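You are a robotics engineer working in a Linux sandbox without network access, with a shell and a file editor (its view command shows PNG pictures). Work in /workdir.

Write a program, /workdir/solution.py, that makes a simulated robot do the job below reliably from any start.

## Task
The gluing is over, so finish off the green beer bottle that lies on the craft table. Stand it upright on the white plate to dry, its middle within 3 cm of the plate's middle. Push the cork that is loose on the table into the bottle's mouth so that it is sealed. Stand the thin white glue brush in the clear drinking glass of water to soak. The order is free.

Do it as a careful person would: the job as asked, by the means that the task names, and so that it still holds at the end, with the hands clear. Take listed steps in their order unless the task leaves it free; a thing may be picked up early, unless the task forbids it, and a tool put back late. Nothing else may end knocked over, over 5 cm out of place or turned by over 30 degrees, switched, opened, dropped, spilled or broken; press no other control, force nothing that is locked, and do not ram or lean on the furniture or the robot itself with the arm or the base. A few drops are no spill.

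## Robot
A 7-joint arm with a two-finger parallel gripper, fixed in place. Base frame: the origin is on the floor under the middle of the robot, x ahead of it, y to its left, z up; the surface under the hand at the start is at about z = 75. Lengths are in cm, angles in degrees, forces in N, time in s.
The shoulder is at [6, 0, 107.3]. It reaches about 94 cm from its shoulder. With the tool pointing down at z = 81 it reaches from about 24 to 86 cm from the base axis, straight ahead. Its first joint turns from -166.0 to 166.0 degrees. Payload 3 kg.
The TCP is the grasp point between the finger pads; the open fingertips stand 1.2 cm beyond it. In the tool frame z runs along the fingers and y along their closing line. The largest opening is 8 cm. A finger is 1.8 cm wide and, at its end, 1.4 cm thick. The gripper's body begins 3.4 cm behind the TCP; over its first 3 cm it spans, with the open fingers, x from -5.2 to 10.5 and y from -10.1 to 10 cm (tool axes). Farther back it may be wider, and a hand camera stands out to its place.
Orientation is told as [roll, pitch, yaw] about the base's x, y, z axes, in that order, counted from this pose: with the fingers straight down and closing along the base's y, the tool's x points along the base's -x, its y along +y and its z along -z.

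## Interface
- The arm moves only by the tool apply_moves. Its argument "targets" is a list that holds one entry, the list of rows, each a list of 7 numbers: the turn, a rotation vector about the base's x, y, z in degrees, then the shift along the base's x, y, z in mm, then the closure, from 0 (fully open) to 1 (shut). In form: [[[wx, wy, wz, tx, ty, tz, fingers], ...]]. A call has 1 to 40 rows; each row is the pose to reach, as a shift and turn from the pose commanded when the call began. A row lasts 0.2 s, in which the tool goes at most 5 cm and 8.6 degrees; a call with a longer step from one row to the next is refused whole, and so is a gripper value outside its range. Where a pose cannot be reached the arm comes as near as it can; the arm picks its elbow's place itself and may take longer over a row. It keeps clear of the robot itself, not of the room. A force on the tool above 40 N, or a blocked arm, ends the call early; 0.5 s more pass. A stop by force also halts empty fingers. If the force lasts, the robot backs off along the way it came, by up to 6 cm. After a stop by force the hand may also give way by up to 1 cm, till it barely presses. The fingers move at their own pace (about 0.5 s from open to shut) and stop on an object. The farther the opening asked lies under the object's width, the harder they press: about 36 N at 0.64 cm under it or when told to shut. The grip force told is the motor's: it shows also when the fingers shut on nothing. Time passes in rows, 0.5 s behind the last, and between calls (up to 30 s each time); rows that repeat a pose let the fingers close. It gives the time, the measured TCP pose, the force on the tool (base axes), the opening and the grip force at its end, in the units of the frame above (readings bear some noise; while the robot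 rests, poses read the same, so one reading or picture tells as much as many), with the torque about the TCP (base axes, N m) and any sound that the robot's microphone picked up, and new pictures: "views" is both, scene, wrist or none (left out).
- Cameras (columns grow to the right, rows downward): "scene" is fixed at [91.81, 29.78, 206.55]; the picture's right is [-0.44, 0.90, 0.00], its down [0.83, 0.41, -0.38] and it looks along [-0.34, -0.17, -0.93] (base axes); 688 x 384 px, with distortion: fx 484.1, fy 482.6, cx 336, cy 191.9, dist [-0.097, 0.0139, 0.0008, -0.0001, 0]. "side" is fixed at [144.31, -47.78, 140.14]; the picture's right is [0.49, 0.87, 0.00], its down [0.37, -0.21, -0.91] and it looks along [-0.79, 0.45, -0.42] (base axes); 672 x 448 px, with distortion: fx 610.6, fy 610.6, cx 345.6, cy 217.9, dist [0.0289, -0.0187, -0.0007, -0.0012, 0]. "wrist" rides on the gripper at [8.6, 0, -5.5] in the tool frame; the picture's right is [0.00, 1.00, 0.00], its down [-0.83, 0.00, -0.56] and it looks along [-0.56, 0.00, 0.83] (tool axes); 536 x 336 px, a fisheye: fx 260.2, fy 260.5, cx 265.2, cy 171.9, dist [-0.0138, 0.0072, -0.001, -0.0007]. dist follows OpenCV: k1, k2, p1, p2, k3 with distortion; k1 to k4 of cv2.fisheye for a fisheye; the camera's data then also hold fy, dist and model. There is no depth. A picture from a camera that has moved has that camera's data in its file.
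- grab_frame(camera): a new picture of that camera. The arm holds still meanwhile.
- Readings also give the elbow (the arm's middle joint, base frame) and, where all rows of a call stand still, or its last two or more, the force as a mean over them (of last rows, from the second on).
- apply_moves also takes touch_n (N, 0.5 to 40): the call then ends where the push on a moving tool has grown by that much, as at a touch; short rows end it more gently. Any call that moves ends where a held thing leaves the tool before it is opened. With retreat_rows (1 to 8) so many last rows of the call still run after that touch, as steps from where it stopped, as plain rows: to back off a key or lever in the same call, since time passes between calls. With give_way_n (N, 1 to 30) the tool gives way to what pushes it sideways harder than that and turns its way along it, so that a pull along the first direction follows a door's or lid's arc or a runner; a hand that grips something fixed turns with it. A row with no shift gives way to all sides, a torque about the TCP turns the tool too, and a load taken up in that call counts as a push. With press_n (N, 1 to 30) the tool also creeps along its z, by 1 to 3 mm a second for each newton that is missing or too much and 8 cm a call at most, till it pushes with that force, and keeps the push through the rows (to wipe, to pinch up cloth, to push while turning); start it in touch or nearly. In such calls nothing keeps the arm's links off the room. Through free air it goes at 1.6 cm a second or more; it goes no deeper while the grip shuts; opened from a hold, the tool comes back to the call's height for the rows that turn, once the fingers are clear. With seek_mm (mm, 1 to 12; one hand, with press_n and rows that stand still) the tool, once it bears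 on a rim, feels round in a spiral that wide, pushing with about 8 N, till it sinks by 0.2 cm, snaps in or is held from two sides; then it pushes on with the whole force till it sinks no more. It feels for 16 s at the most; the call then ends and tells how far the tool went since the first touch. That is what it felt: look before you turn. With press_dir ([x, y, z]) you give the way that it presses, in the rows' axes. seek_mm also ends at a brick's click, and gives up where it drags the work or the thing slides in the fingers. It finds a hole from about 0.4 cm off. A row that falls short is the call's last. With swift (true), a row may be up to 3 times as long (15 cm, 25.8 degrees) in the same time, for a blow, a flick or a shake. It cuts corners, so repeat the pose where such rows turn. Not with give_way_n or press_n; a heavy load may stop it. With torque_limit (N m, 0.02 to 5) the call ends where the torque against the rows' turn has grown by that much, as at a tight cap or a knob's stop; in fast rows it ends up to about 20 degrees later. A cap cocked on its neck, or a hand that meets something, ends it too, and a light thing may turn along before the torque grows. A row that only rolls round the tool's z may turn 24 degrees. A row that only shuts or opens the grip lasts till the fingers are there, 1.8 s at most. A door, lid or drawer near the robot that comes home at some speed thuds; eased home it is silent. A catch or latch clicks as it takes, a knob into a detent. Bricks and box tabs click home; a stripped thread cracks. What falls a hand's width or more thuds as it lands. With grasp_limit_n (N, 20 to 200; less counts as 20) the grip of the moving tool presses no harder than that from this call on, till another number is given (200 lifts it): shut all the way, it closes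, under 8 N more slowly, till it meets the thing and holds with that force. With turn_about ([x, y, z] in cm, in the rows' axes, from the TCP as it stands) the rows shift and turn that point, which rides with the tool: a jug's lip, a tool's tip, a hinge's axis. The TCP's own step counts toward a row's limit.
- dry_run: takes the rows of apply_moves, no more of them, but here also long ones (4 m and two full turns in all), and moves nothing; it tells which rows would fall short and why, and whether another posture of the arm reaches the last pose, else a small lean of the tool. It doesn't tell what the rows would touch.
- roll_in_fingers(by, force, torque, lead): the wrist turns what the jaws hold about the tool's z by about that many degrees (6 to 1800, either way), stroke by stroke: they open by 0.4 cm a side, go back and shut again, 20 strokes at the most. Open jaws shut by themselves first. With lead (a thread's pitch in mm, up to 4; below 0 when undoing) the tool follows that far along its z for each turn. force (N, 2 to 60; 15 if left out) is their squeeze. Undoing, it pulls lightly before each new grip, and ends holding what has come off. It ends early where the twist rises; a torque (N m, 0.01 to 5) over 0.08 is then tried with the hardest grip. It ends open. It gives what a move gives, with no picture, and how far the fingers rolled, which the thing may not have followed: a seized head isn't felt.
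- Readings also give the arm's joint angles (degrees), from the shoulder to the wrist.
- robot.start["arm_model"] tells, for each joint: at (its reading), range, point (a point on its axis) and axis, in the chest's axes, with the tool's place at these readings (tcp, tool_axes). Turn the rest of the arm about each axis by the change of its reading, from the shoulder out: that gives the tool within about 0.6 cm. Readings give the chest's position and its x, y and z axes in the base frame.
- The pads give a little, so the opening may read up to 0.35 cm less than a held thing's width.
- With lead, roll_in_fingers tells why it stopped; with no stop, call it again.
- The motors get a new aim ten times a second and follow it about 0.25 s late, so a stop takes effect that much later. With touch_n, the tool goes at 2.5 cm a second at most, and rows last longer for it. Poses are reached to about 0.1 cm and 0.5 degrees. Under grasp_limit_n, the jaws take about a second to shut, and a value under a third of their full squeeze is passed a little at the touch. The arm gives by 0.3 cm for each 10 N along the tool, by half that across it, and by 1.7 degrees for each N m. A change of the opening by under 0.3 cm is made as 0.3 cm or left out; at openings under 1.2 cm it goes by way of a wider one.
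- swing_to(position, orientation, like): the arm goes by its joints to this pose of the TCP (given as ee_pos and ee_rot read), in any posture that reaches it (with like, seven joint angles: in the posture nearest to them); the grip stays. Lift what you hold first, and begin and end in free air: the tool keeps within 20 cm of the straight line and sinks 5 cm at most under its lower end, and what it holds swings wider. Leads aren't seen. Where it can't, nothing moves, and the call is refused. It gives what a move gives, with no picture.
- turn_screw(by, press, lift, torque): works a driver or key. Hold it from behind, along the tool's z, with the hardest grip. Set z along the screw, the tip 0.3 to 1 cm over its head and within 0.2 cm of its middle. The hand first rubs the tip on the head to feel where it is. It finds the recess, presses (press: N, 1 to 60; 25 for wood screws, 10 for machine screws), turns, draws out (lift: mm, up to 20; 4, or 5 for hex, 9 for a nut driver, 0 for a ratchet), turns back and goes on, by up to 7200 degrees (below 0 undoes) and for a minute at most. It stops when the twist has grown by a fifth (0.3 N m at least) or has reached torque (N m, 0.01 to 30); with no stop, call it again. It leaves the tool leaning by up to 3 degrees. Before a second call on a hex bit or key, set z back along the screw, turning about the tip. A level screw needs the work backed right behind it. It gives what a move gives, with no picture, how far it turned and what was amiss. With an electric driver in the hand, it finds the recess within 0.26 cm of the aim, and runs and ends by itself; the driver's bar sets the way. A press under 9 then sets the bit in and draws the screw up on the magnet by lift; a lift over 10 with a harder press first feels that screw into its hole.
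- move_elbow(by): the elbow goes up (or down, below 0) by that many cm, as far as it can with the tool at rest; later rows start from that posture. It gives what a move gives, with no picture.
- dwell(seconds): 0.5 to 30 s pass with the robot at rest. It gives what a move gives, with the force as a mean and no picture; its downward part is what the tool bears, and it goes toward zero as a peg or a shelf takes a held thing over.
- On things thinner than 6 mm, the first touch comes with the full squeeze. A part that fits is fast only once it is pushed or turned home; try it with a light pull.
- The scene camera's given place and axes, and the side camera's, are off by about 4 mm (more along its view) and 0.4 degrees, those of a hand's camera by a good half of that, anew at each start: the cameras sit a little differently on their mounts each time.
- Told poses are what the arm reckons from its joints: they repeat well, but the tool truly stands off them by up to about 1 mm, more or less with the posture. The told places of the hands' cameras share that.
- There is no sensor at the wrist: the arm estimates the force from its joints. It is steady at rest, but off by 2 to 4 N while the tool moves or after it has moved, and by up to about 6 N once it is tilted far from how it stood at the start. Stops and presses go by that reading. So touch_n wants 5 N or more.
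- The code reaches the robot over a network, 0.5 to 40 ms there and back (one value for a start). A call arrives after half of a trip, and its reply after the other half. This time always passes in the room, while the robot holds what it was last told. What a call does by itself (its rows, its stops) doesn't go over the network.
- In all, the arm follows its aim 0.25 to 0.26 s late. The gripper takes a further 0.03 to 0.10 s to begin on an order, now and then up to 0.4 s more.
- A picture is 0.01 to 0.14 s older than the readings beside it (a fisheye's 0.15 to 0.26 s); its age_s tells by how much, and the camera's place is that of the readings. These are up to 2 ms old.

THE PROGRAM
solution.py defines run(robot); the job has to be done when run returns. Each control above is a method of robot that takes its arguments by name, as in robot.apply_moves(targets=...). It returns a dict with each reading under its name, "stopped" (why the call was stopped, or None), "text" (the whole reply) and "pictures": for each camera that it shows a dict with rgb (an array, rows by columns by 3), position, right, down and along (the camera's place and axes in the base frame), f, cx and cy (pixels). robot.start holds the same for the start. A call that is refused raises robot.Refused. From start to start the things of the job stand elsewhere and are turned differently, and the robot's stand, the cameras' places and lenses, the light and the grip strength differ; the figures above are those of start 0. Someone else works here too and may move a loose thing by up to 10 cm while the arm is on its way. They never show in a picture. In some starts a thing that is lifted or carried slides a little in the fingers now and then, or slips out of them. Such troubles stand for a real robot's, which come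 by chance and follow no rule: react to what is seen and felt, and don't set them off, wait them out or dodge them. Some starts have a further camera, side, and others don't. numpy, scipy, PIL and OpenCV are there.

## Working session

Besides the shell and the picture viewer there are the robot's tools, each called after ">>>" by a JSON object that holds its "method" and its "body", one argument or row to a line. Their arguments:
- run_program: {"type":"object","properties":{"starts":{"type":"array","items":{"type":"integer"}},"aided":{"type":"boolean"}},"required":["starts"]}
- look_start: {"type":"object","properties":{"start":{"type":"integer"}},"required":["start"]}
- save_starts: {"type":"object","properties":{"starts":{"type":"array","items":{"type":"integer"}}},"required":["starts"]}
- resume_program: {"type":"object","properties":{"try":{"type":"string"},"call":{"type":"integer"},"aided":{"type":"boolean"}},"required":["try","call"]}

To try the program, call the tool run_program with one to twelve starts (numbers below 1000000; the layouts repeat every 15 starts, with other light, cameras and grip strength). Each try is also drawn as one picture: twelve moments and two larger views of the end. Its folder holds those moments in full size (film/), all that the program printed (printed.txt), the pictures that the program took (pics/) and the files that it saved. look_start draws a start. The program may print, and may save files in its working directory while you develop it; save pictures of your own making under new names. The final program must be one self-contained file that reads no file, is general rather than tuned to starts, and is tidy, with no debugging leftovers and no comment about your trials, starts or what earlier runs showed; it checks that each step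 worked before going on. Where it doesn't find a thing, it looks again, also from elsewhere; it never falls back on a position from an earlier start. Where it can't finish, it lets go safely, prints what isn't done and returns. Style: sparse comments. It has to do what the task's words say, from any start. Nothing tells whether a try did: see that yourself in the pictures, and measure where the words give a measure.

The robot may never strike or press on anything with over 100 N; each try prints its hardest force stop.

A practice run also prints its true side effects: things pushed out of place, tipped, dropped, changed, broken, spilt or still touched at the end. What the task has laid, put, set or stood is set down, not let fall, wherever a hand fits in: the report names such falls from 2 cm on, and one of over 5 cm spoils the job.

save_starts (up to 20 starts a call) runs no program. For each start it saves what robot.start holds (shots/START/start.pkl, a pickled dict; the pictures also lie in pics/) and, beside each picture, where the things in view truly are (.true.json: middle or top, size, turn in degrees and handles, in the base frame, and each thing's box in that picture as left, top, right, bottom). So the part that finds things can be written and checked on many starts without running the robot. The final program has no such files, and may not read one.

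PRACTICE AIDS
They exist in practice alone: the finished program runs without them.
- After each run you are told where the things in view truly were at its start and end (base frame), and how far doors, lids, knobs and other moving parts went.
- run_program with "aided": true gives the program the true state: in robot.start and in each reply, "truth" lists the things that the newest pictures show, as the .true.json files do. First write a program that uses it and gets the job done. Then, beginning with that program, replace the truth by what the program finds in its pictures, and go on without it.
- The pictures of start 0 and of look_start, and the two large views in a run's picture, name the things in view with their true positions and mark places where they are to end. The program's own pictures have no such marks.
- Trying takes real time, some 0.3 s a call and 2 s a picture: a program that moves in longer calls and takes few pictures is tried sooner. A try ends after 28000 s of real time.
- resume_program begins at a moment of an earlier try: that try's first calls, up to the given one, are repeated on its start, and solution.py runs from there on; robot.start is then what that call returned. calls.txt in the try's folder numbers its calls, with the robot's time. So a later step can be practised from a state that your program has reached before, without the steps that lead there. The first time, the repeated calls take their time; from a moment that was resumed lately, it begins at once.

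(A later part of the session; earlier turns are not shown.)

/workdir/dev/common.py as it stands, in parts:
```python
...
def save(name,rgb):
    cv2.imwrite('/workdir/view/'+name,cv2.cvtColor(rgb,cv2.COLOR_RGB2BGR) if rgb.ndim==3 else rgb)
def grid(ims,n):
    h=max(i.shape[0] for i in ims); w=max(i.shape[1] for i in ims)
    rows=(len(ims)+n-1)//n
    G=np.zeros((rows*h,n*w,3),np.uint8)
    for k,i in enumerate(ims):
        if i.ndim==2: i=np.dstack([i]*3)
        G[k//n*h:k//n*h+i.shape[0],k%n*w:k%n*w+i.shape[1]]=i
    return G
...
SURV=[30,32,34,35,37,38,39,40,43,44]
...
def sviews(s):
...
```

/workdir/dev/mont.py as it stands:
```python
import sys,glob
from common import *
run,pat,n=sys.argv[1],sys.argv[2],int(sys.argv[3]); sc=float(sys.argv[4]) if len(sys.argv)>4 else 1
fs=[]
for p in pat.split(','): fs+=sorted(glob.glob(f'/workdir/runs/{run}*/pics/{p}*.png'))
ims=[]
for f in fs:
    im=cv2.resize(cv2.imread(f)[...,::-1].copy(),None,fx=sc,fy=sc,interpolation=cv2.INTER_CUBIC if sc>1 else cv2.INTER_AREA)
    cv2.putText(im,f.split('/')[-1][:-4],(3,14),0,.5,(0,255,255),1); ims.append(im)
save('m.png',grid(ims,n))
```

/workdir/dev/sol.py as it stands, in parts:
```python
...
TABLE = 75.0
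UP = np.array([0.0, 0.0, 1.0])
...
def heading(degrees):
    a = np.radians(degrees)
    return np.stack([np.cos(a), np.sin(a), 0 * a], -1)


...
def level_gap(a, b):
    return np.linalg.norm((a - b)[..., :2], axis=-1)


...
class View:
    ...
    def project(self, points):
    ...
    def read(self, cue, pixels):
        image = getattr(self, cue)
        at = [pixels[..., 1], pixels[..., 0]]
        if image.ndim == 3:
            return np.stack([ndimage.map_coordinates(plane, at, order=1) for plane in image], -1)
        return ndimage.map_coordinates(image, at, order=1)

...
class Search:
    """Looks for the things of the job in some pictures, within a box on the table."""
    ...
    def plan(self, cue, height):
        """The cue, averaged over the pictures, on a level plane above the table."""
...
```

```bash
cd /workdir && cat dev/base.py dev/e3.py; cat runs/004_start0/printed.txt | cut -c1-220 | head -90; ls runs/004_start0 runs/004_start0/pics | tr '\n' ' '
```

```text
import numpy as np, cv2, pickle
from scipy.spatial.transform import Rotation as Rot
UP=np.array([0,0,1.]); R0=np.diag([-1.,1,-1])
def unit(v):
    v=np.asarray(v,float); return v/np.linalg.norm(v)
def turn(axis,deg): return Rot.from_rotvec(unit(axis)*np.radians(deg)).as_matrix()
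def heading(deg): return np.array([np.cos(np.radians(deg)),np.sin(np.radians(deg)),0])
def tool(yaw,lean=0):
    return turn(UP,yaw)@turn([0,1,0],-lean)@R0
class Arm:
    def __init__(s,robot):
        s.r=robot; s.take(robot.start); s.grip=0. if s.last['grip_force']<3 and s.last['opening']>7.9 else 1.; s.n=0; s.verbose=False
    def take(s,d):
        s.last=d; s.p=np.array(d['ee_pos']); s.R=Rot.from_euler('xyz',d['ee_rot'],degrees=True).as_matrix()@R0
        return d
    def move(s,p=None,R=None,grip=None,step=4.,ang=8.,hold=0,**k):
        p=s.p if p is None else np.asarray(p,float); R=s.R if R is None else R
        if grip is not None: s.grip=grip
        w=Rot.from_matrix(R@s.R.T).as_rotvec(degrees=True); t=p-s.p
        n=int(max(1,np.ceil(np.linalg.norm(t)/step),np.ceil(np.linalg.norm(w)/ang)))
        rows=[[*(w*i/n),*(t*10*i/n),s.grip] for i in range(1,n+1)]
        rows+=[rows[-1]]*hold
        d=s.take(s.r.apply_moves(targets=[[[float(x) for x in r] for r in rows]],**k))
        if s.verbose or d['stopped']: print('move',p.round(2),'->',d['ee_pos'],'F',d['ft_force'],'op',d['opening'],d['grip_force'],(d['stopped'] or '')[:70])
        return d
    def snap(s,cam='wrist'):
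        d=s.r.grab_frame(camera=cam); s.n+=1
        return d
def run(robot):
    a=Arm(robot)
    def tr(name,cam='wrist'):
        d=a.snap(cam); t=[t for t in d['truth'] if t['name']==name]
        print('  ',a.last['time'],a.p,a.last['opening'],a.last['ft_force'],[{k:v for k,v in x.items() if k in('centre','yaw','tilt','foot_top_z')} for x in t]); return np.array(t[0]['centre'])
    c=np.array([49.3,33.1,75.4]); d=heading(-110)
    g=c-4.5*d+[0,0,1.15]
    a.move([50,10,105],tool(30,0)); a.move(g+[0,0,8],tool(70,-25),grip=.7); tr('glue brush')
    a.move(g+[0,0,1.2]); a.move(g-[0,0,.6],step=.2,touch_n=6); a.move(a.p+[0,0,.2]); tr('glue brush')
    a.move(grip=1,hold=2); tr('glue brush')
    a.move(a.p+[0,0,6]); tr('glue brush')
    tip=a.R.T@(c+9.15*d+[0,0,6]-a.p)
    a.move([52,20,102],tool(30,43)); tr('glue brush')
    R=tool(0,43)
    a.move(np.array([60.7,-9.6,87])-R@tip,R); tr('glue brush')
    a.move(np.array([60.7,-9.6,76.4])-R@tip,R,step=1); tr('glue brush');tr('glue brush','side')
    a.move(grip=.7,hold=3); tr('glue brush')
    a.move(a.p-6*R[:,2]); tr('glue brush')
    a.move([50,0,105],tool(0,0),grip=0); tr('glue brush')
    b=np.array([41.4,14,78.7]); e=heading(122); g=b+1.5*e+[0,0,.6]
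    a.move(g+[0,0,8],tool(-58)); a.move(g,step=.5,touch_n=8); a.move(grip=1,hold=3)
    a.move(g+[0,0,8],step=2); tr('beer bottle')
    a.move(g+[0,0,16],tool(-58,-45),step=2,ang=5); tr('beer bottle')
    a.move(g+[0,0,18],tool(-58,-90),step=2,ang=5); tr('beer bottle')
    a.move([64.3,23.8,95],tool(-120,-90),step=2,ang=5); tr('beer bottle'); tr('beer bottle','side')
    a.move([64.3,23.8,92],step=1)
    a.move([64.3,23.8,88],step=.3,touch_n=8); tr('beer bottle','side')
    a.move(a.p+[0,0,.1]); a.move(grip=0,hold=3); tr('beer bottle')
    a.move(a.p-7*a.R[:,2],step=1); a.move(a.p+[0,0,22]); b=tr('beer bottle')
    a.move([60,10,112],tool(-40,-20));a.move([70,5,105],tool(3,22))
    a.move([86,5,84]); tr('bottle cork')
    a.move([88,5,81],grip=.5); tr('bottle cork')
    a.move([88,5,78],step=1); tr('bottle cork')
    a.move(grip=1,hold=3); tr('bottle cork')
    a.move([88,5,81]); a.move([70,5,110]); tr('bottle cork')
    a.move([b[0],b[1],110],tool(22,22)); tr('bottle cork')
    a.move([b[0],b[1],107]); c=tr('bottle cork')
    a.move(a.p+[*(b-c)[:2],-.5]); tr('bottle cork'); 
    a.verbose=True
    for i in range(7):
        a.move(a.p+[0,0,-.3],step=.15,hold=2); tr('bottle cork')
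        if a.last['ft_force'][2]>15: break
    a.move(grip=.5,hold=3); tr('bottle cork'); tr('beer bottle','side')
    a.move(a.p+[0,0,3]); a.move([b[0],b[1],a.p[2]],tool(22,0),grip=1); c=tr('bottle cork')
    a.move([b[0],b[1],c[2]+3.0])
    for i in range(12):
        a.move(a.p+[0,0,-.3],step=.15,hold=2); tr('bottle cork'); print([l for l in a.last['text'].split('\n') if 'sound' in l or 'heard' in l])
        if a.last['ft_force'][2]>28: break
    a.move(a.p+[0,0,4]); tr('bottle cork'); tr('beer bottle','side')
   5.2 [50.75 37.38 84.5 ] 2.37 [-0.9, -1.0, 1.4] [{'centre': [49.3, 33.1, 75.4], 'yaw': -110.0, 'tilt': 1, 'foot_top_z': [74.8, 76.0]}]
move [50.84 37.33 75.95] -> [50.87, 37.35, 76.47] F [1.2, -3.3, 1.7] op 2.37 0.1 stopped in row 10: the force on the tool changed by as much as was ask
   10.0 [50.87 37.35 76.7 ] 2.37 [1.5, -1.9, 0.1] [{'centre': [49.3, 33.1, 75.4], 'yaw': -110.0, 'tilt': 1, 'foot_top_z': [74.8, 76.0]}]
   11.4 [50.86 37.35 76.69] 0.44 [1.7, -2.0, 0.0] [{'centre': [49.3, 33.1, 75.4], 'yaw': -110.0, 'tilt': 1, 'foot_top_z': [74.8, 76.0]}]
   12.3 [50.84 37.29 82.65] 0.44 [-1.0, -1.5, 0.0] [{'centre': [49.3, 33.1, 81.3], 'yaw': -110.0, 'tilt': 1, 'foot_top_z': [80.8, 81.9]}]
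   15.3 [ 52.06  19.95 101.99] 0.44 [-2.7, -1.8, -1.1] [{'centre': [51.7, 19.7, 97.4], 'yaw': -148.0, 'tilt': 67, 'foot_top_z': [88.8, 105.9]}]
   17.9 [ 64.64  -9.52 100.09] 0.44 [-1.5, 0.1, -1.8] [{'centre': [64.2, -9.4, 95.4], 'yaw': -180.0, 'tilt': 67, 'foot_top_z': [86.8, 104.0]}]
   20.8 [64.72 -9.45 89.54] 0.44 [0.5, -0.1, -1.0] [{'centre': [64.2, -9.4, 84.8], 'yaw': -179.0, 'tilt': 66, 'foot_top_z': [76.3, 93.4]}]
   20.8 [64.72 -9.45 89.54] 0.44 [0.5, -0.1, -1.0] [{'centre': [64.2, -9.4, 84.9], 'yaw': -179.0, 'tilt': 66, 'foot_top_z': [76.3, 93.4]}]
   22.3 [64.73 -9.51 89.52] 2.44 [0.8, 0.5, -0.9] [{'centre': [64.6, -9.6, 83.6], 'yaw': 180.0, 'tilt': 61, 'foot_top_z': [75.5, 91.8]}]
   23.3 [60.66 -9.44 93.81] 2.44 [-1.2, -1.4, -2.3] [{'centre': [64.6, -9.6, 83.6], 'yaw': 180.0, 'tilt': 61, 'foot_top_z': [75.5, 91.8]}]
   25.7 [ 4.9920e+01 -9.0000e-02  1.0515e+02] 7.98 [-1.4, 1.1, -1.2] [{'centre': [64.6, -9.6, 83.6], 'yaw': 180.0, 'tilt': 61, 'foot_top_z': [75.5, 91.8]}]
   34.6 [40.55 15.31 87.3 ] 7.5 [1.5, -1.1, -7.7] [{'centre': [41.4, 14.0, 86.5], 'yaw': -146.0, 'tilt': 83, 'foot_top_z': [80.3, 92.7]}]
   37.0 [40.65 15.22 95.31] 7.5 [-2.2, 0.1, -4.0] [{'centre': [40.9, 14.7, 93.6], 'yaw': -139.0, 'tilt': 39, 'foot_top_z': [79.9, 107.3]}]
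   39.6 [40.69 15.27 97.23] 7.5 [-1.7, -3.4, -6.9] [{'centre': [40.2, 15.9, 95.6], 'yaw': -136.0, 'tilt': 7, 'foot_top_z': [81.3, 110.0]}]
   42.9 [64.21 23.8  95.02] 7.5 [-2.2, -1.5, -5.6] [{'centre': [64.5, 24.6, 93.4], 'yaw': 162.0, 'tilt': 7, 'foot_top_z': [79.0, 107.7]}]
   42.9 [64.21 23.8  95.02] 7.5 [-2.2, -1.5, -5.6] [{'centre': [64.5, 24.6, 93.4], 'yaw': 162.0, 'tilt': 7, 'foot_top_z': [79.0, 107.7]}]
move [64.3 23.8 88. ] -> [64.37, 23.85, 91.22] F [-1.3, -3.0, -6.3] op 7.5 36.3 stopped in row 6: the force on the tool changed by as much as was aske
   45.9 [64.37 23.85 91.22] 7.5 [-1.3, -3.0, -6.3] [{'centre': [64.7, 24.6, 89.6], 'yaw': 162.0, 'tilt': 7, 'foot_top_z': [75.3, 103.9]}]
   48.2 [64.32 23.81 91.31] 8.0 [-2.4, -2.8, -3.7] [{'centre': [65.4, 26.0, 89.3], 'yaw': 163.0, 'tilt': 0, 'foot_top_z': [75.4, 103.2]}]
   51.9 [ 60.86  17.74 113.35] 8.0 [-3.1, -2.6, -2.2] [{'centre': [65.4, 26.0, 89.3], 'yaw': 163.0, 'tilt': 0, 'foot_top_z': [75.4, 103.2]}]
   59.2 [86.    5.05 83.9 ] 8.0 [-0.8, 0.9, -0.9] [{'centre': [88.0, 5.0, 76.6], 'yaw': 90.0, 'tilt': 0, 'foot_top_z': [75.0, 78.2]}]
   60.1 [87.95  4.99 81.03] 4.0 [-0.9, -1.3, -1.4] [{'centre': [88.0, 5.0, 76.6], 'yaw': 90.0, 'tilt': 0, 'foot_top_z': [75.0, 78.2]}]
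   61.5 [88.11  4.96 78.06] 4.0 [-1.2, 0.6, -0.9] [{'centre': [88.0, 5.0, 76.6], 'yaw': 90.0, 'tilt': 0, 'foot_top_z': [75.0, 78.2]}]
   63.0 [88.09  4.95 78.04] 2.0 [-1.2, 0.3, -1.0] [{'centre': [88.0, 5.0, 76.6], 'yaw': 90.0, 'tilt': 1, 'foot_top_z': [75.0, 78.2]}]
   66.1 [ 70.     4.92 110.07] 2.0 [0.4, -0.3, -1.0] [{'centre': [69.9, 5.0, 108.7], 'yaw': 90.0, 'tilt': 1, 'foot_top_z': [107.0, 110.3]}]
   67.8 [ 65.43  26.09 110.1 ] 2.0 [-1.3, -2.0, -1.3] [{'centre': [65.4, 26.1, 108.7], 'yaw': 109.0, 'tilt': 1, 'foot_top_z': [107.1, 110.3]}]
   68.6 [ 65.42  25.98 107.02] 2.0 [-1.7, -0.9, -1.9] [{'centre': [65.3, 26.0, 105.6], 'yaw': 109.0, 'tilt': 1, 'foot_top_z': [103.9, 107.2]}]
   69.3 [ 65.5   26.02 106.48] 2.0 [-1.4, 0.5, -0.7] [{'centre': [65.4, 26.0, 105.1], 'yaw': 109.0, 'tilt': 0, 'foot_top_z': [103.4, 106.7]}]
move [ 65.5   26.02 106.18] -> [65.53, 25.94, 106.18] F [-1.1, -0.4, 0.5] op 2.0 35.8 
   70.7 [ 65.53  25.94 106.18] 2.0 [-1.1, -0.4, 0.5] [{'centre': [65.4, 26.0, 104.8], 'yaw': 109.0, 'tilt': 0, 'foot_top_z': [103.2, 106.4]}]
move [ 65.53  25.94 105.88] -> [65.54, 25.95, 105.83] F [-1.5, -1.0, 1.4] op 2.0 35.8 
   72.0 [ 65.54  25.95 105.83] 2.0 [-1.5, -1.0, 1.4] [{'centre': [65.4, 26.0, 104.4], 'yaw': 109.0, 'tilt': 0, 'foot_top_z': [102.8, 106.0]}]
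move [ 65.54  25.95 105.53] -> [65.53, 25.95, 105.6] F [-0.8, -1.4, 1.6] op 2.0 35.9 
   73.4 [ 65.53  25.95 105.6 ] 2.0 [-0.8, -1.4, 1.6] [{'centre': [65.4, 26.0, 104.2], 'yaw': 109.0, 'tilt': 0, 'foot_top_z': [102.6, 105.8]}]
move [ 65.53  25.95 105.3 ] -> [65.56, 25.97, 105.31] F [-0.6, -0.2, 2.3] op 2.0 35.4 
   74.7 [ 65.56  25.97 105.31] 2.0 [-0.6, -0.2, 2.3] [{'centre': [65.5, 26.0, 103.9], 'yaw': 109.0, 'tilt': 0, 'foot_top_z': [102.3, 105.5]}]
move [ 65.56  25.97 105.01] -> [65.55, 25.95, 104.94] F [-0.1, -0.4, 1.4] op 2.0 36.1 
   76.0 [ 65.55  25.95 104.94] 2.0 [-0.1, -0.4, 1.4] [{'centre': [65.5, 26.0, 103.5], 'yaw': 109.0, 'tilt': 0, 'foot_top_z': [101.9, 105.1]}]
move [ 65.55  25.95 104.64] -> [65.52, 25.96, 104.71] F [-0.1, 0.3, 1.0] op 2.0 36.1 
   77.4 [ 65.52  25.96 104.71] 2.0 [-0.1, 0.3, 1.0] [{'centre': [65.4, 26.0, 103.3], 'yaw': 109.0, 'tilt': 0, 'foot_top_z': [101.7, 104.9]}]
move [ 65.52  25.96 104.41] -> [65.54, 25.96, 104.64] F [-1.0, 0.2, 5.3] op 2.0 36.1 
   78.8 [ 65.54  25.96 104.64] 2.0 [-1.0, 0.2, 5.3] [{'centre': [65.5, 26.0, 103.2], 'yaw': 109.0, 'tilt': 1, 'foot_top_z': [101.6, 104.8]}]
move [ 65.54  25.96 104.64] -> [65.54, 25.96, 104.65] F [-0.1, 0.1, 0.4] op 3.98 0.1 
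   80.7 [ 65.54  25.96 104.65] 3.98 [-0.1, 0.1, 0.4] [{'centre': [65.4, 26.0, 103.0], 'yaw': 107.0, 'tilt': 0, 'foot_top_z': [101.4, 104.6]}]
   80.7 [ 65.54  25.96 104.65] 3.98 [-0.1, 0.1, 0.4] [{'centre': [65.4, 26.0, 89.3], 'yaw': 163.0, 'tilt': 0, 'foot_top_z': [75.4, 103.2]}]
move [ 65.54  25.96 107.65] -> [65.56, 25.97, 107.37] F [-0.7, 0.4, -2.2] op 3.98 0.0 
move [ 65.4   26.   107.37] -> [65.33, 25.92, 107.39] F [0.2, -2.1, -0.7] op 0.0 28.0 
   82.6 [ 65.33  25.92 107.39] 0.0 [0.2, -2.1, -0.7] [{'centre': [65.4, 26.0, 103.0], 'yaw': 107.0, 'tilt': 0, 'foot_top_z': [101.4, 104.6]}]
move [ 65.4  26.  106. ] -> [65.47, 26.04, 106.02] F [-1.7, -2.4, 0.3] op 0.0 27.8 
move [ 65.47  26.04 105.72] -> [65.43, 26.04, 105.78] F [-0.8, -2.2, 2.9] op 0.0 28.4 
   84.7 [ 65.43  26.04 105.78] 0.0 [-0.8, -2.2, 2.9] [{'centre': [65.4, 26.0, 103.0], 'yaw': 107.0, 'tilt': 0, 'foot_top_z': [101.4, 104.6]}]
[]
move [ 65.43  26.04 105.48] -> [65.45, 26.06, 105.7] F [-0.5, -2.6, 7.2] op 0.0 28.0 
   86.1 [ 65.45  26.06 105.7 ] 0.0 [-0.5, -2.6, 7.2] [{'centre': [65.4, 26.0, 102.9], 'yaw': 107.0, 'tilt': 0, 'foot_top_z': [101.3, 104.5]}]
['heard: snap']
move [ 65.45  26.06 105.4 ] -> [65.49, 26.07, 105.7] F [-1.2, -2.8, 11.5] op 0.0 27.6 
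   87.4 [ 65.49  26.07 105.7 ] 0.0 [-1.2, -2.8, 11.5] [{'centre': [65.4, 26.0, 102.9], 'yaw': 107.0, 'tilt': 0, 'foot_top_z': [101.3, 104.5]}]
[]
move [ 65.49  26.07 105.4 ] -> [65.5, 26.08, 105.69] F [-1.3, -3.0, 15.3] op 0.0 28.1 
   88.8 [ 65.5   26.08 105.69] 0.0 [-1.3, -3.0, 15.3] [{'centre': [65.5, 26.1, 102.9], 'yaw': 107.0, 'tilt': 0, 'foot_top_z': [101.3, 104.5]}]
[]
move [ 65.5   26.08 105.39] -> [65.48, 26.07, 105.68] F [-0.4, -2.4, 20.3] op 0.0 27.7 
   90.1 [ 65.48  26.07 105.68] 0.0 [-0.4, -2.4, 20.3] [{'centre': [65.4, 26.1, 102.9], 'yaw': 107.0, 'tilt': 0, 'foot_top_z': [101.3, 104.5]}]
[]
move [ 65.48  26.07 105.38] -> [65.5, 26.09, 105.68] F [-1.1, -2.8, 25.4] op 0.0 28.5 
   91.5 [ 65.5   26.09 105.68] 0.0 [-1.1, -2.8, 25.4] [{'centre': [65.5, 26.1, 102.9], 'yaw': 107.0, 'tilt': 0, 'foot_top_z': [101.3, 104.5]}]
[]
move [ 65.5   26.09 105.38] -> [65.54, 26.11, 105.67] F [-1.9, -3.3, 29.9] op 0.0 28.3 
   92.8 [ 65.54  26.11 105.67] 0.0 [-1.9, -3.3, 29.9] [{'centre': [65.5, 26.1, 102.8], 'yaw': 107.0, 'tilt': 0, 'foot_top_z': [101.2, 104.5]}]
[]
move [ 65.54  26.11 109.67] -> [65.38, 26.05, 107.85] F [-0.6, -1.7, -1.1] op 0.0 28.4 
   93.7 [ 65.38  26.05 107.85] 0.0 [-0.6, -1.7, -1.1] [{'centre': [65.4, 26.0, 102.9], 'yaw': 107.0, 'tilt': 0, 'foot_top_z': [101.3, 104.5]}]
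   93.7 [ 65.38  26.05 107.85] 0.0 [-0.6, -1.7, -1.1] [{'centre': [65.4, 26.0, 89.3], 'yaw': 163.0, 'tilt': 0, 'foot_top_z': [75.4, 103.2]}]
runs/004_start0: calls.txt film film.png pics printed.txt solution.py  runs/004_start0/pics: 000_scene.json 000_scene.png 000_side.json 000_side.png 000_wrist.json 000_wrist.png 004_wrist.json 004_wrist.png 008_wrist.json 008_wrist.png 011_wrist.json 011_wrist.png 013_wrist.json 013_wrist.png 015_wrist.json 015_wrist.png 018_wrist.json 018_wrist.png 020_wrist.json 020_wrist.png 021_side.json 021_side.png 023_wrist.json 023_wrist.png 026_wrist.json 026_wrist.png 028_wrist.json 028_wrist.png 034_wrist.json 034_wrist.png 037_wrist.json 037_wrist.png 039_wrist.json 039_wrist.png 042_wrist.json 042_wrist.png 043_side.json 043_side.png 046_side.json 046_side.png 050_wrist.json 050_wrist.png 053_wrist.json 053_wrist.png 058_wrist.json 058_wrist.png 061_wrist.json 061_wrist.png 063_wrist.json 063_wrist.png 065_wrist.json 065_wrist.png 069_wrist.json 069_wrist.png 071_wrist.json 071_wrist.png 073_wrist.json 073_wrist.png 075_wrist.json 075_wrist.png 077_wrist.json 077_wrist.png 080_wrist.json 080_wrist.png 082_wrist.json 082_wrist.png 084_wrist.json 084_wrist.png 086_wrist.json 086_wrist.png 089_wrist.json 089_wrist.png 091_wrist.json 091_wrist.png 093_wrist.json 093_wrist.png 094_side.json 094_side.png 098_wrist.json 098_wrist.png 101_wrist.json 101_wrist.png 103_wrist.json 103_wrist.png 105_wrist.json 105_wrist.png 108_wrist.json 108_wrist.png 110_wrist.json 110_wrist.png 112_wrist.json 112_wrist.png 114_wrist.json 114_wrist.png 116_wrist.json 116_wrist.png 117_side.json 117_side.png 
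```

View /workdir/start0/pics/000_scene.png

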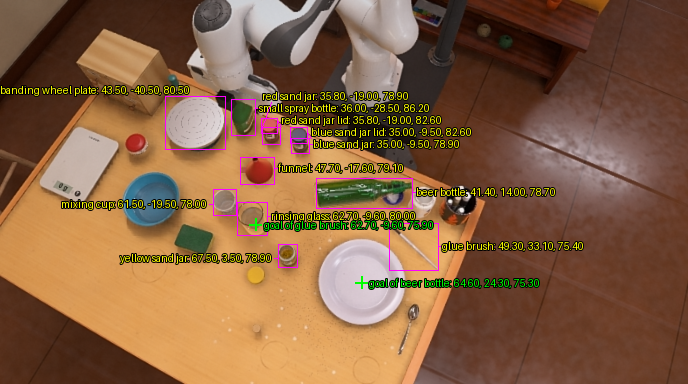

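View /workdir/start0/pics/000_side.png

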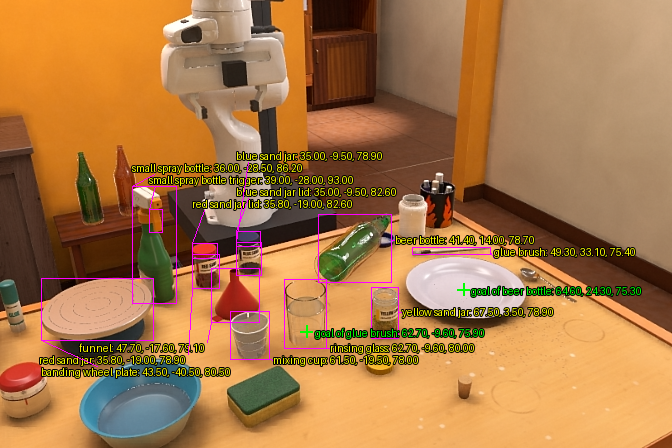

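```bash
cd /workdir/dev && ls ../runs/005_start38/pics | grep png | tr '\n' ' ' && python3 mont.py 005_start38 '00[1-9],01' 4 0.7
```

```text
000_scene.png 000_side.png 000_wrist.png 002_wrist.png 003_scene.png 005_wrist.png 007_wrist.png 009_wrist.png 010_scene.png 012_wrist.png 014_wrist.png 017_wrist.png 019_wrist.png 020_side.png 
```

View /workdir/view/m.png

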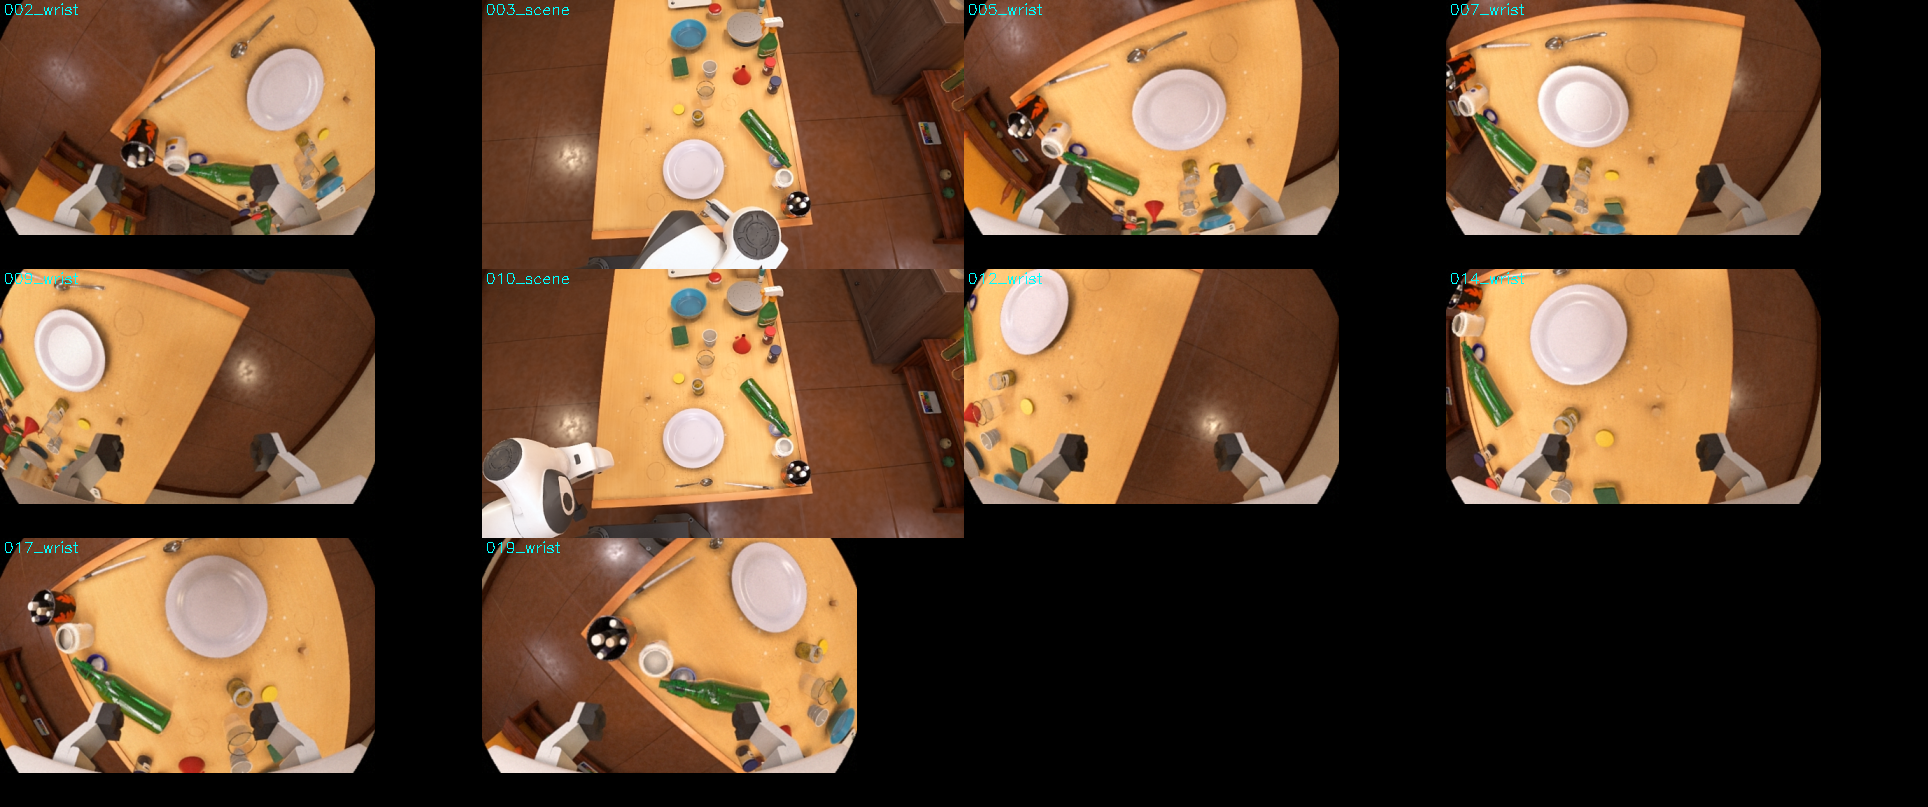

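```bash
cd /workdir/dev && cat > t4.py <<'EOF'
from common import *
from sol import *
ims=[]
for s in [30,38,35,39]:
    V,T,K=sviews(s)
    V=[v for v in V if v.cam!='side']
    S=Search(V,*(([-25,15],[75,125]) if s==38 else ([10,-55],[110,55]) if s!=39 else ([10,-85],[110,25])))
    row=[]
    for cue,h,g in [('wood',0,255),('ruddy',1.8,255),('dark_line',10,600)]:
        p=S.plan(cue,h); im=np.dstack([np.clip(p*g,0,255).astype(np.uint8)]*3).copy()
        for n in('bottle cork','rinsing glass'):
            c=(np.array(T[n]['centre'])-S.grid[0,0])[:2]/S.CELL; cv2.circle(im,(int(c[1]),int(c[0])),16,(255,0,0),1)
        row.append(im)
    ims+=row
save('m.png',grid(ims,6))
EOF
python3 t4.py
```

```text
(no output)
```

View /workdir/view/m.png

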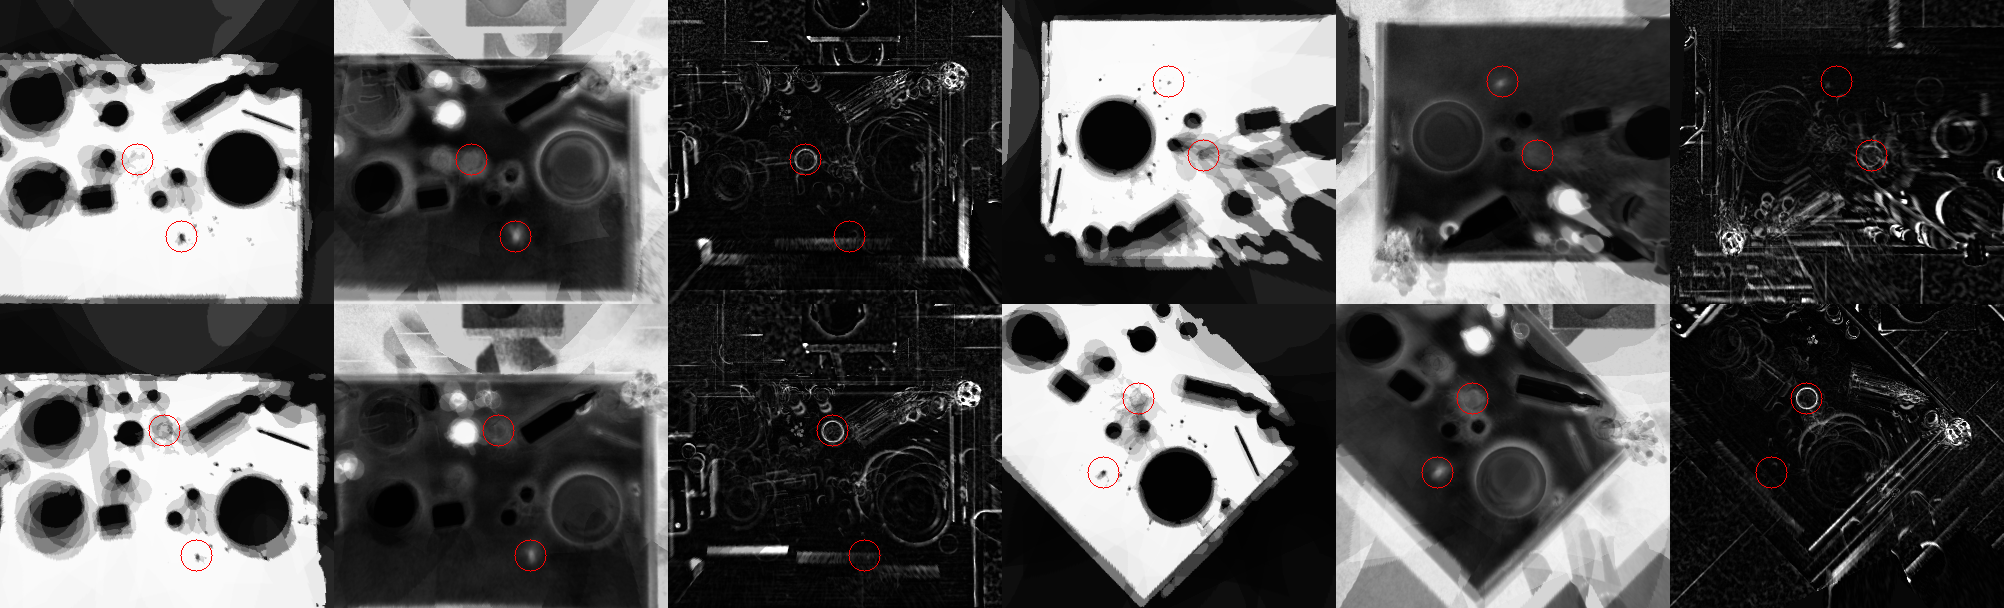

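```bash
cd /workdir/dev && cat > t4.py <<'EOF'
from common import *
from sol import *
ims=[]
for s in SURV:
    V,T,K=sviews(s)
    c=np.array(T['bottle cork']['centre'])
    V=[v for v in V if v.read('clear',v.project(c[None]))[0]>.5]
    V=sorted([v for v in V if v.fisheye],key=lambda v:np.linalg.norm(v.eye-c))[:2]+[v for v in V if not v.fisheye][-2:]
    print(s,end=' ')
    for v in V:
        px=v.project(c[None]); col=v.read('colour',px)[0]
        ring=v.project(c+4*heading(np.arange(0,360,30.))); bg=np.median(v.read('colour',ring),0)
        print(v.cam[:2],(col-bg).round(2),end=' ')
        x,y=px[0]; ims.append(cv2.resize(cv2.getRectSubPix(v.rgb,(50,50),(x,y)),None,fx=3,fy=3,interpolation=cv2.INTER_CUBIC))
    print()
save('m.png',grid(ims,12))
EOF
python3 t4.py; cat t2.py | head -20
```

```text
30 wr [-0.31  0.14  0.05] wr [-0.29  0.21 -0.02] sc [-0.14  0.13  0.04] si [-0.29  0.06 -0.07] 
32 wr [-0.09 -0.02 -0.12] wr [-0.21  0.07 -0.06] sc [-0.09  0.02  0.01] sc [-0.09  0.02  0.02] 
34 wr [-0.08 -0.02 -0.13] wr [-0.3   0.08 -0.02] sc [-0.14  0.04 -0.04] si [-0.47  0.11  0.03] 
35 wr [-0.39  0.12  0.05] wr [-0.3   0.14  0.02] sc [-0.05 -0.01 -0.12] si [-0.58  0.2   0.22] 
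37 wr [-0.16  0.01 -0.09] wr [-0.35  0.11  0.04] sc [-0.05  0.05 -0.11] si [-0.39  0.09 -0.04] 
38 wr [-0.03 -0.04 -0.14] wr [-0.27  0.05 -0.05] sc [-0.16  0.03  0.01] si [-0.51  0.18  0.2 ] 
39 wr [-0.19  0.07 -0.05] wr [-0.26  0.11 -0.02] sc [-0.34  0.08  0.06] si [-0.39  0.11  0.05] 
40 wr [-0.11  0.02 -0.09] wr [-0.16  0.04 -0.07] sc [-0.26  0.05 -0.02] si [-0.58  0.16  0.18] 
43 wr [-0.14  0.01 -0.1 ] wr [-0.24  0.05 -0.06] sc [-0.1   0.01 -0.01] si [-0.63  0.14  0.04] 
44 wr [-0.1   0.02 -0.11] wr [-0.52  0.16  0.06] sc [-0.05  0.   -0.1 ] si [-0.6  0.2  0.2] 
from common import *
from sol import *
from cam import plane
M=Rotation.from_matrix([[0,1,0],[-.8271,0,-.562],[-.562,0,.8271]]).as_matrix()
def pose(v):
    R=v.axes.T@M; return Pose(v.eye-R@[8.5,-.07,-5.41],R)
vs=[View(pic('002',n)) for n in('000_w','007','009','011','014','030')]
e=locate_hand_camera(vs,pose(vs[-1])); print(e)
def V(run,n):
    v=View(pic(run,n)); P=pose(v); v.eye=P.p+P.R@e; return v
def show(v,o,a,ts,rs,k):
    o=np.array(o,float);n=unit(np.cross(v.eye-o,a))
    uv=v.project(plane(o,a,n,np.arange(*ts,1/k),np.arange(-rs,rs,1/k))).astype(np.float32)
    im=cv2.remap(v.rgb,uv[...,0],uv[...,1],cv2.INTER_CUBIC)
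    g=cv2.remap(v.green,uv[...,0],uv[...,1],cv2.INTER_LINEAR)
    for x in range(*ts): cv2.line(im,((x-ts[0])*k,0),((x-ts[0])*k,8 if x%5 else 20),(0,0,255))
    for y in range(-rs,rs): cv2.line(im,(0,(y+rs)*k),(10,(y+rs)*k),(0,0,255))
    return im,g
if __name__=='__main__':
    a=heading(122); o=np.array([41.4,14,78.75])-13.9*a
```

View /workdir/view/m.png

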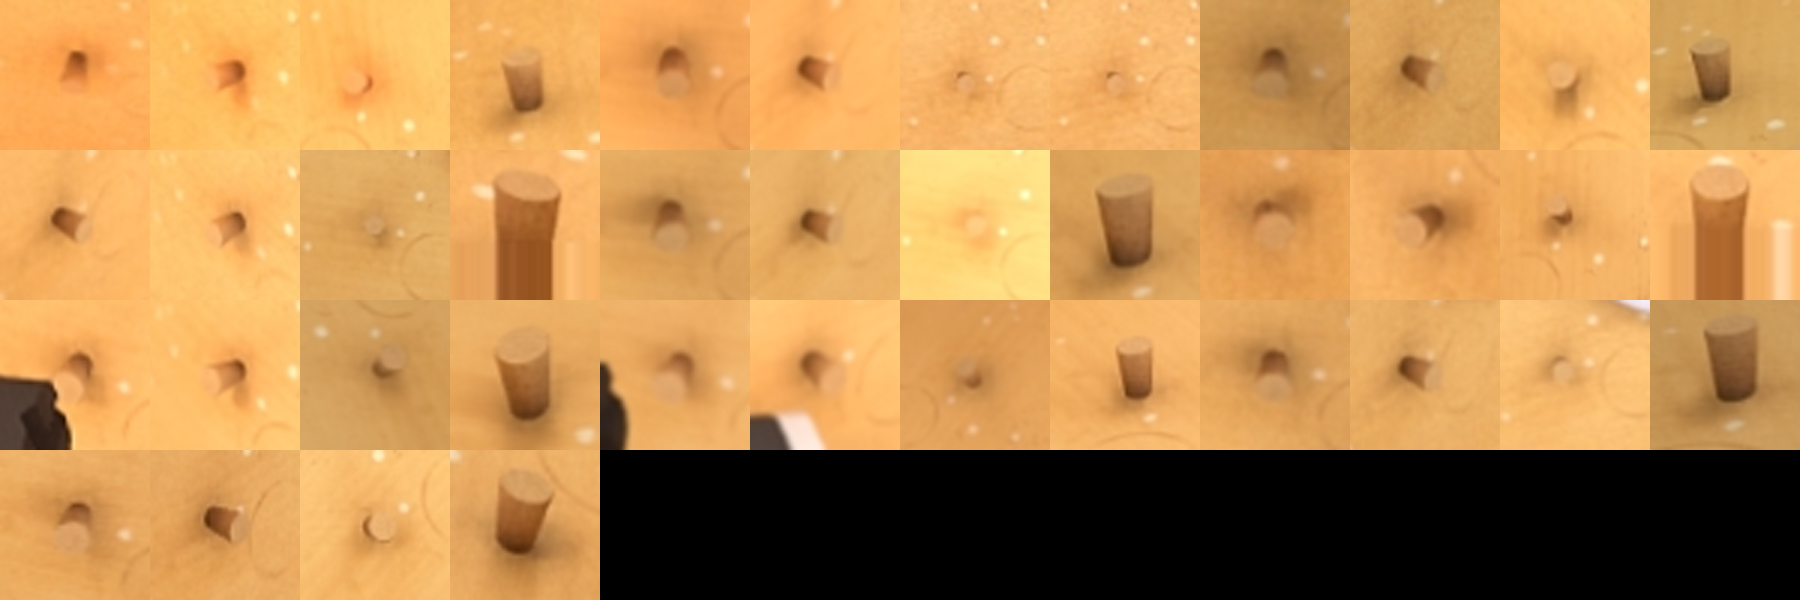

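```bash
cd /workdir/dev && cat > t5.py <<'EOF'
from common import *
from sol import *
import time
ims=[]
for s in [30,38,35,39,43,37]:
    V,T,K=sviews(s)
    V=[v for v in V if v.cam!='side']
    t0=time.time()
    x,y=np.arange(-40,111.),np.arange(-104,105.)
    G=np.stack(np.meshgrid(x,y,[TABLE],indexing='ij'),-1)[:,:,0]
    def votes(P):
        w=0;n=0
        for v in V:
            px=v.project(P); c=v.read('clear',px); w=w+c*v.read('wood',px); n=n+c
        return w,n
    w,n=votes(G); bare=(w>0.5*n+.1)
    lab,k=ndimage.label(ndimage.binary_opening(bare,iterations=1)); big=lab==np.bincount(lab[lab>0]).argmax()
    top=np.zeros(bare.shape,np.uint8); cv2.fillConvexPoly(top,cv2.boxPoints(cv2.minAreaRect(np.argwhere(big)[:,::-1])).round().astype(np.int32),1)
    for thr in (0.5,1.5):
        H=np.zeros(bare.shape); alive=(top>0)&~bare
        for h in range(1,25):
            H[alive]=h
            alive[alive]=votes(G[alive]+h*UP)[0]<thr
        im=cv2.applyColorMap((H*10).astype(np.uint8),cv2.COLORMAP_JET)[...,::-1].copy(); im[top==0]=0
        i,j=np.nonzero(top); im=im[i.min():i.max()+1,j.min():j.max()+1]
        ims.append(cv2.resize(im,None,fx=3,fy=3,interpolation=cv2.INTER_NEAREST))
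        print(s,thr,' '.join(f"{n[:9]}:{H[level_gap(G,np.array(t['centre']))<2].max():.0f}/{t['foot_top_z'][1]-75:.0f}" for n,t in T.items() if any(k in n for k in('glue jar','tin','yellow sand jar','mixing','funnel','spoon','spray bottle')) and 'foot_top_z' in t and 'lid' not in n and 'trig' not in n),round(time.time()-t0,1))
save('m.png',grid(ims,4))
EOF
python3 t5.py
```

```text
30 0.5 small spr:24/22 funnel:9/8 mixing cu:10/6 yellow sa:9/8 glue jar:17/9 flame tin:24/9 teaspoon:1/1 0.3
30 1.5 small spr:24/22 funnel:10/8 mixing cu:10/6 yellow sa:10/8 glue jar:24/9 flame tin:24/9 teaspoon:1/1 0.4
38 0.5 teaspoon:0/1 flame tin:24/9 glue jar:21/9 yellow sa:9/8 0.1
38 1.5 teaspoon:0/1 flame tin:24/9 glue jar:21/9 yellow sa:10/8 0.2
35 0.5 small spr:24/22 funnel:9/8 mixing cu:10/6 yellow sa:11/8 glue jar:15/9 flame tin:24/9 0.2
35 1.5 small spr:24/22 funnel:9/8 mixing cu:12/6 yellow sa:11/8 glue jar:24/9 flame tin:24/9 0.3
39 0.5 small spr:24/22 funnel:9/8 mixing cu:10/6 yellow sa:9/8 glue jar:24/9 flame tin:24/9 teaspoon:1/1 0.2
39 1.5 small spr:24/22 funnel:12/8 mixing cu:11/6 yellow sa:11/8 glue jar:24/9 flame tin:24/9 teaspoon:1/1 0.2
43 0.5 small spr:24/22 funnel:9/8 mixing cu:10/6 yellow sa:11/8 glue jar:15/9 flame tin:24/9 0.2
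43 1.5 small spr:24/22 funnel:9/8 mixing cu:12/6 yellow sa:11/8 glue jar:24/9 flame tin:24/9 0.3
37 0.5 small spr:24/22 funnel:9/8 mixing cu:10/6 yellow sa:10/8 glue jar:17/9 flame tin:24/9 0.2
37 1.5 small spr:24/22 funnel:9/8 mixing cu:13/6 yellow sa:11/8 glue jar:24/9 flame tin:24/9 0.3
```

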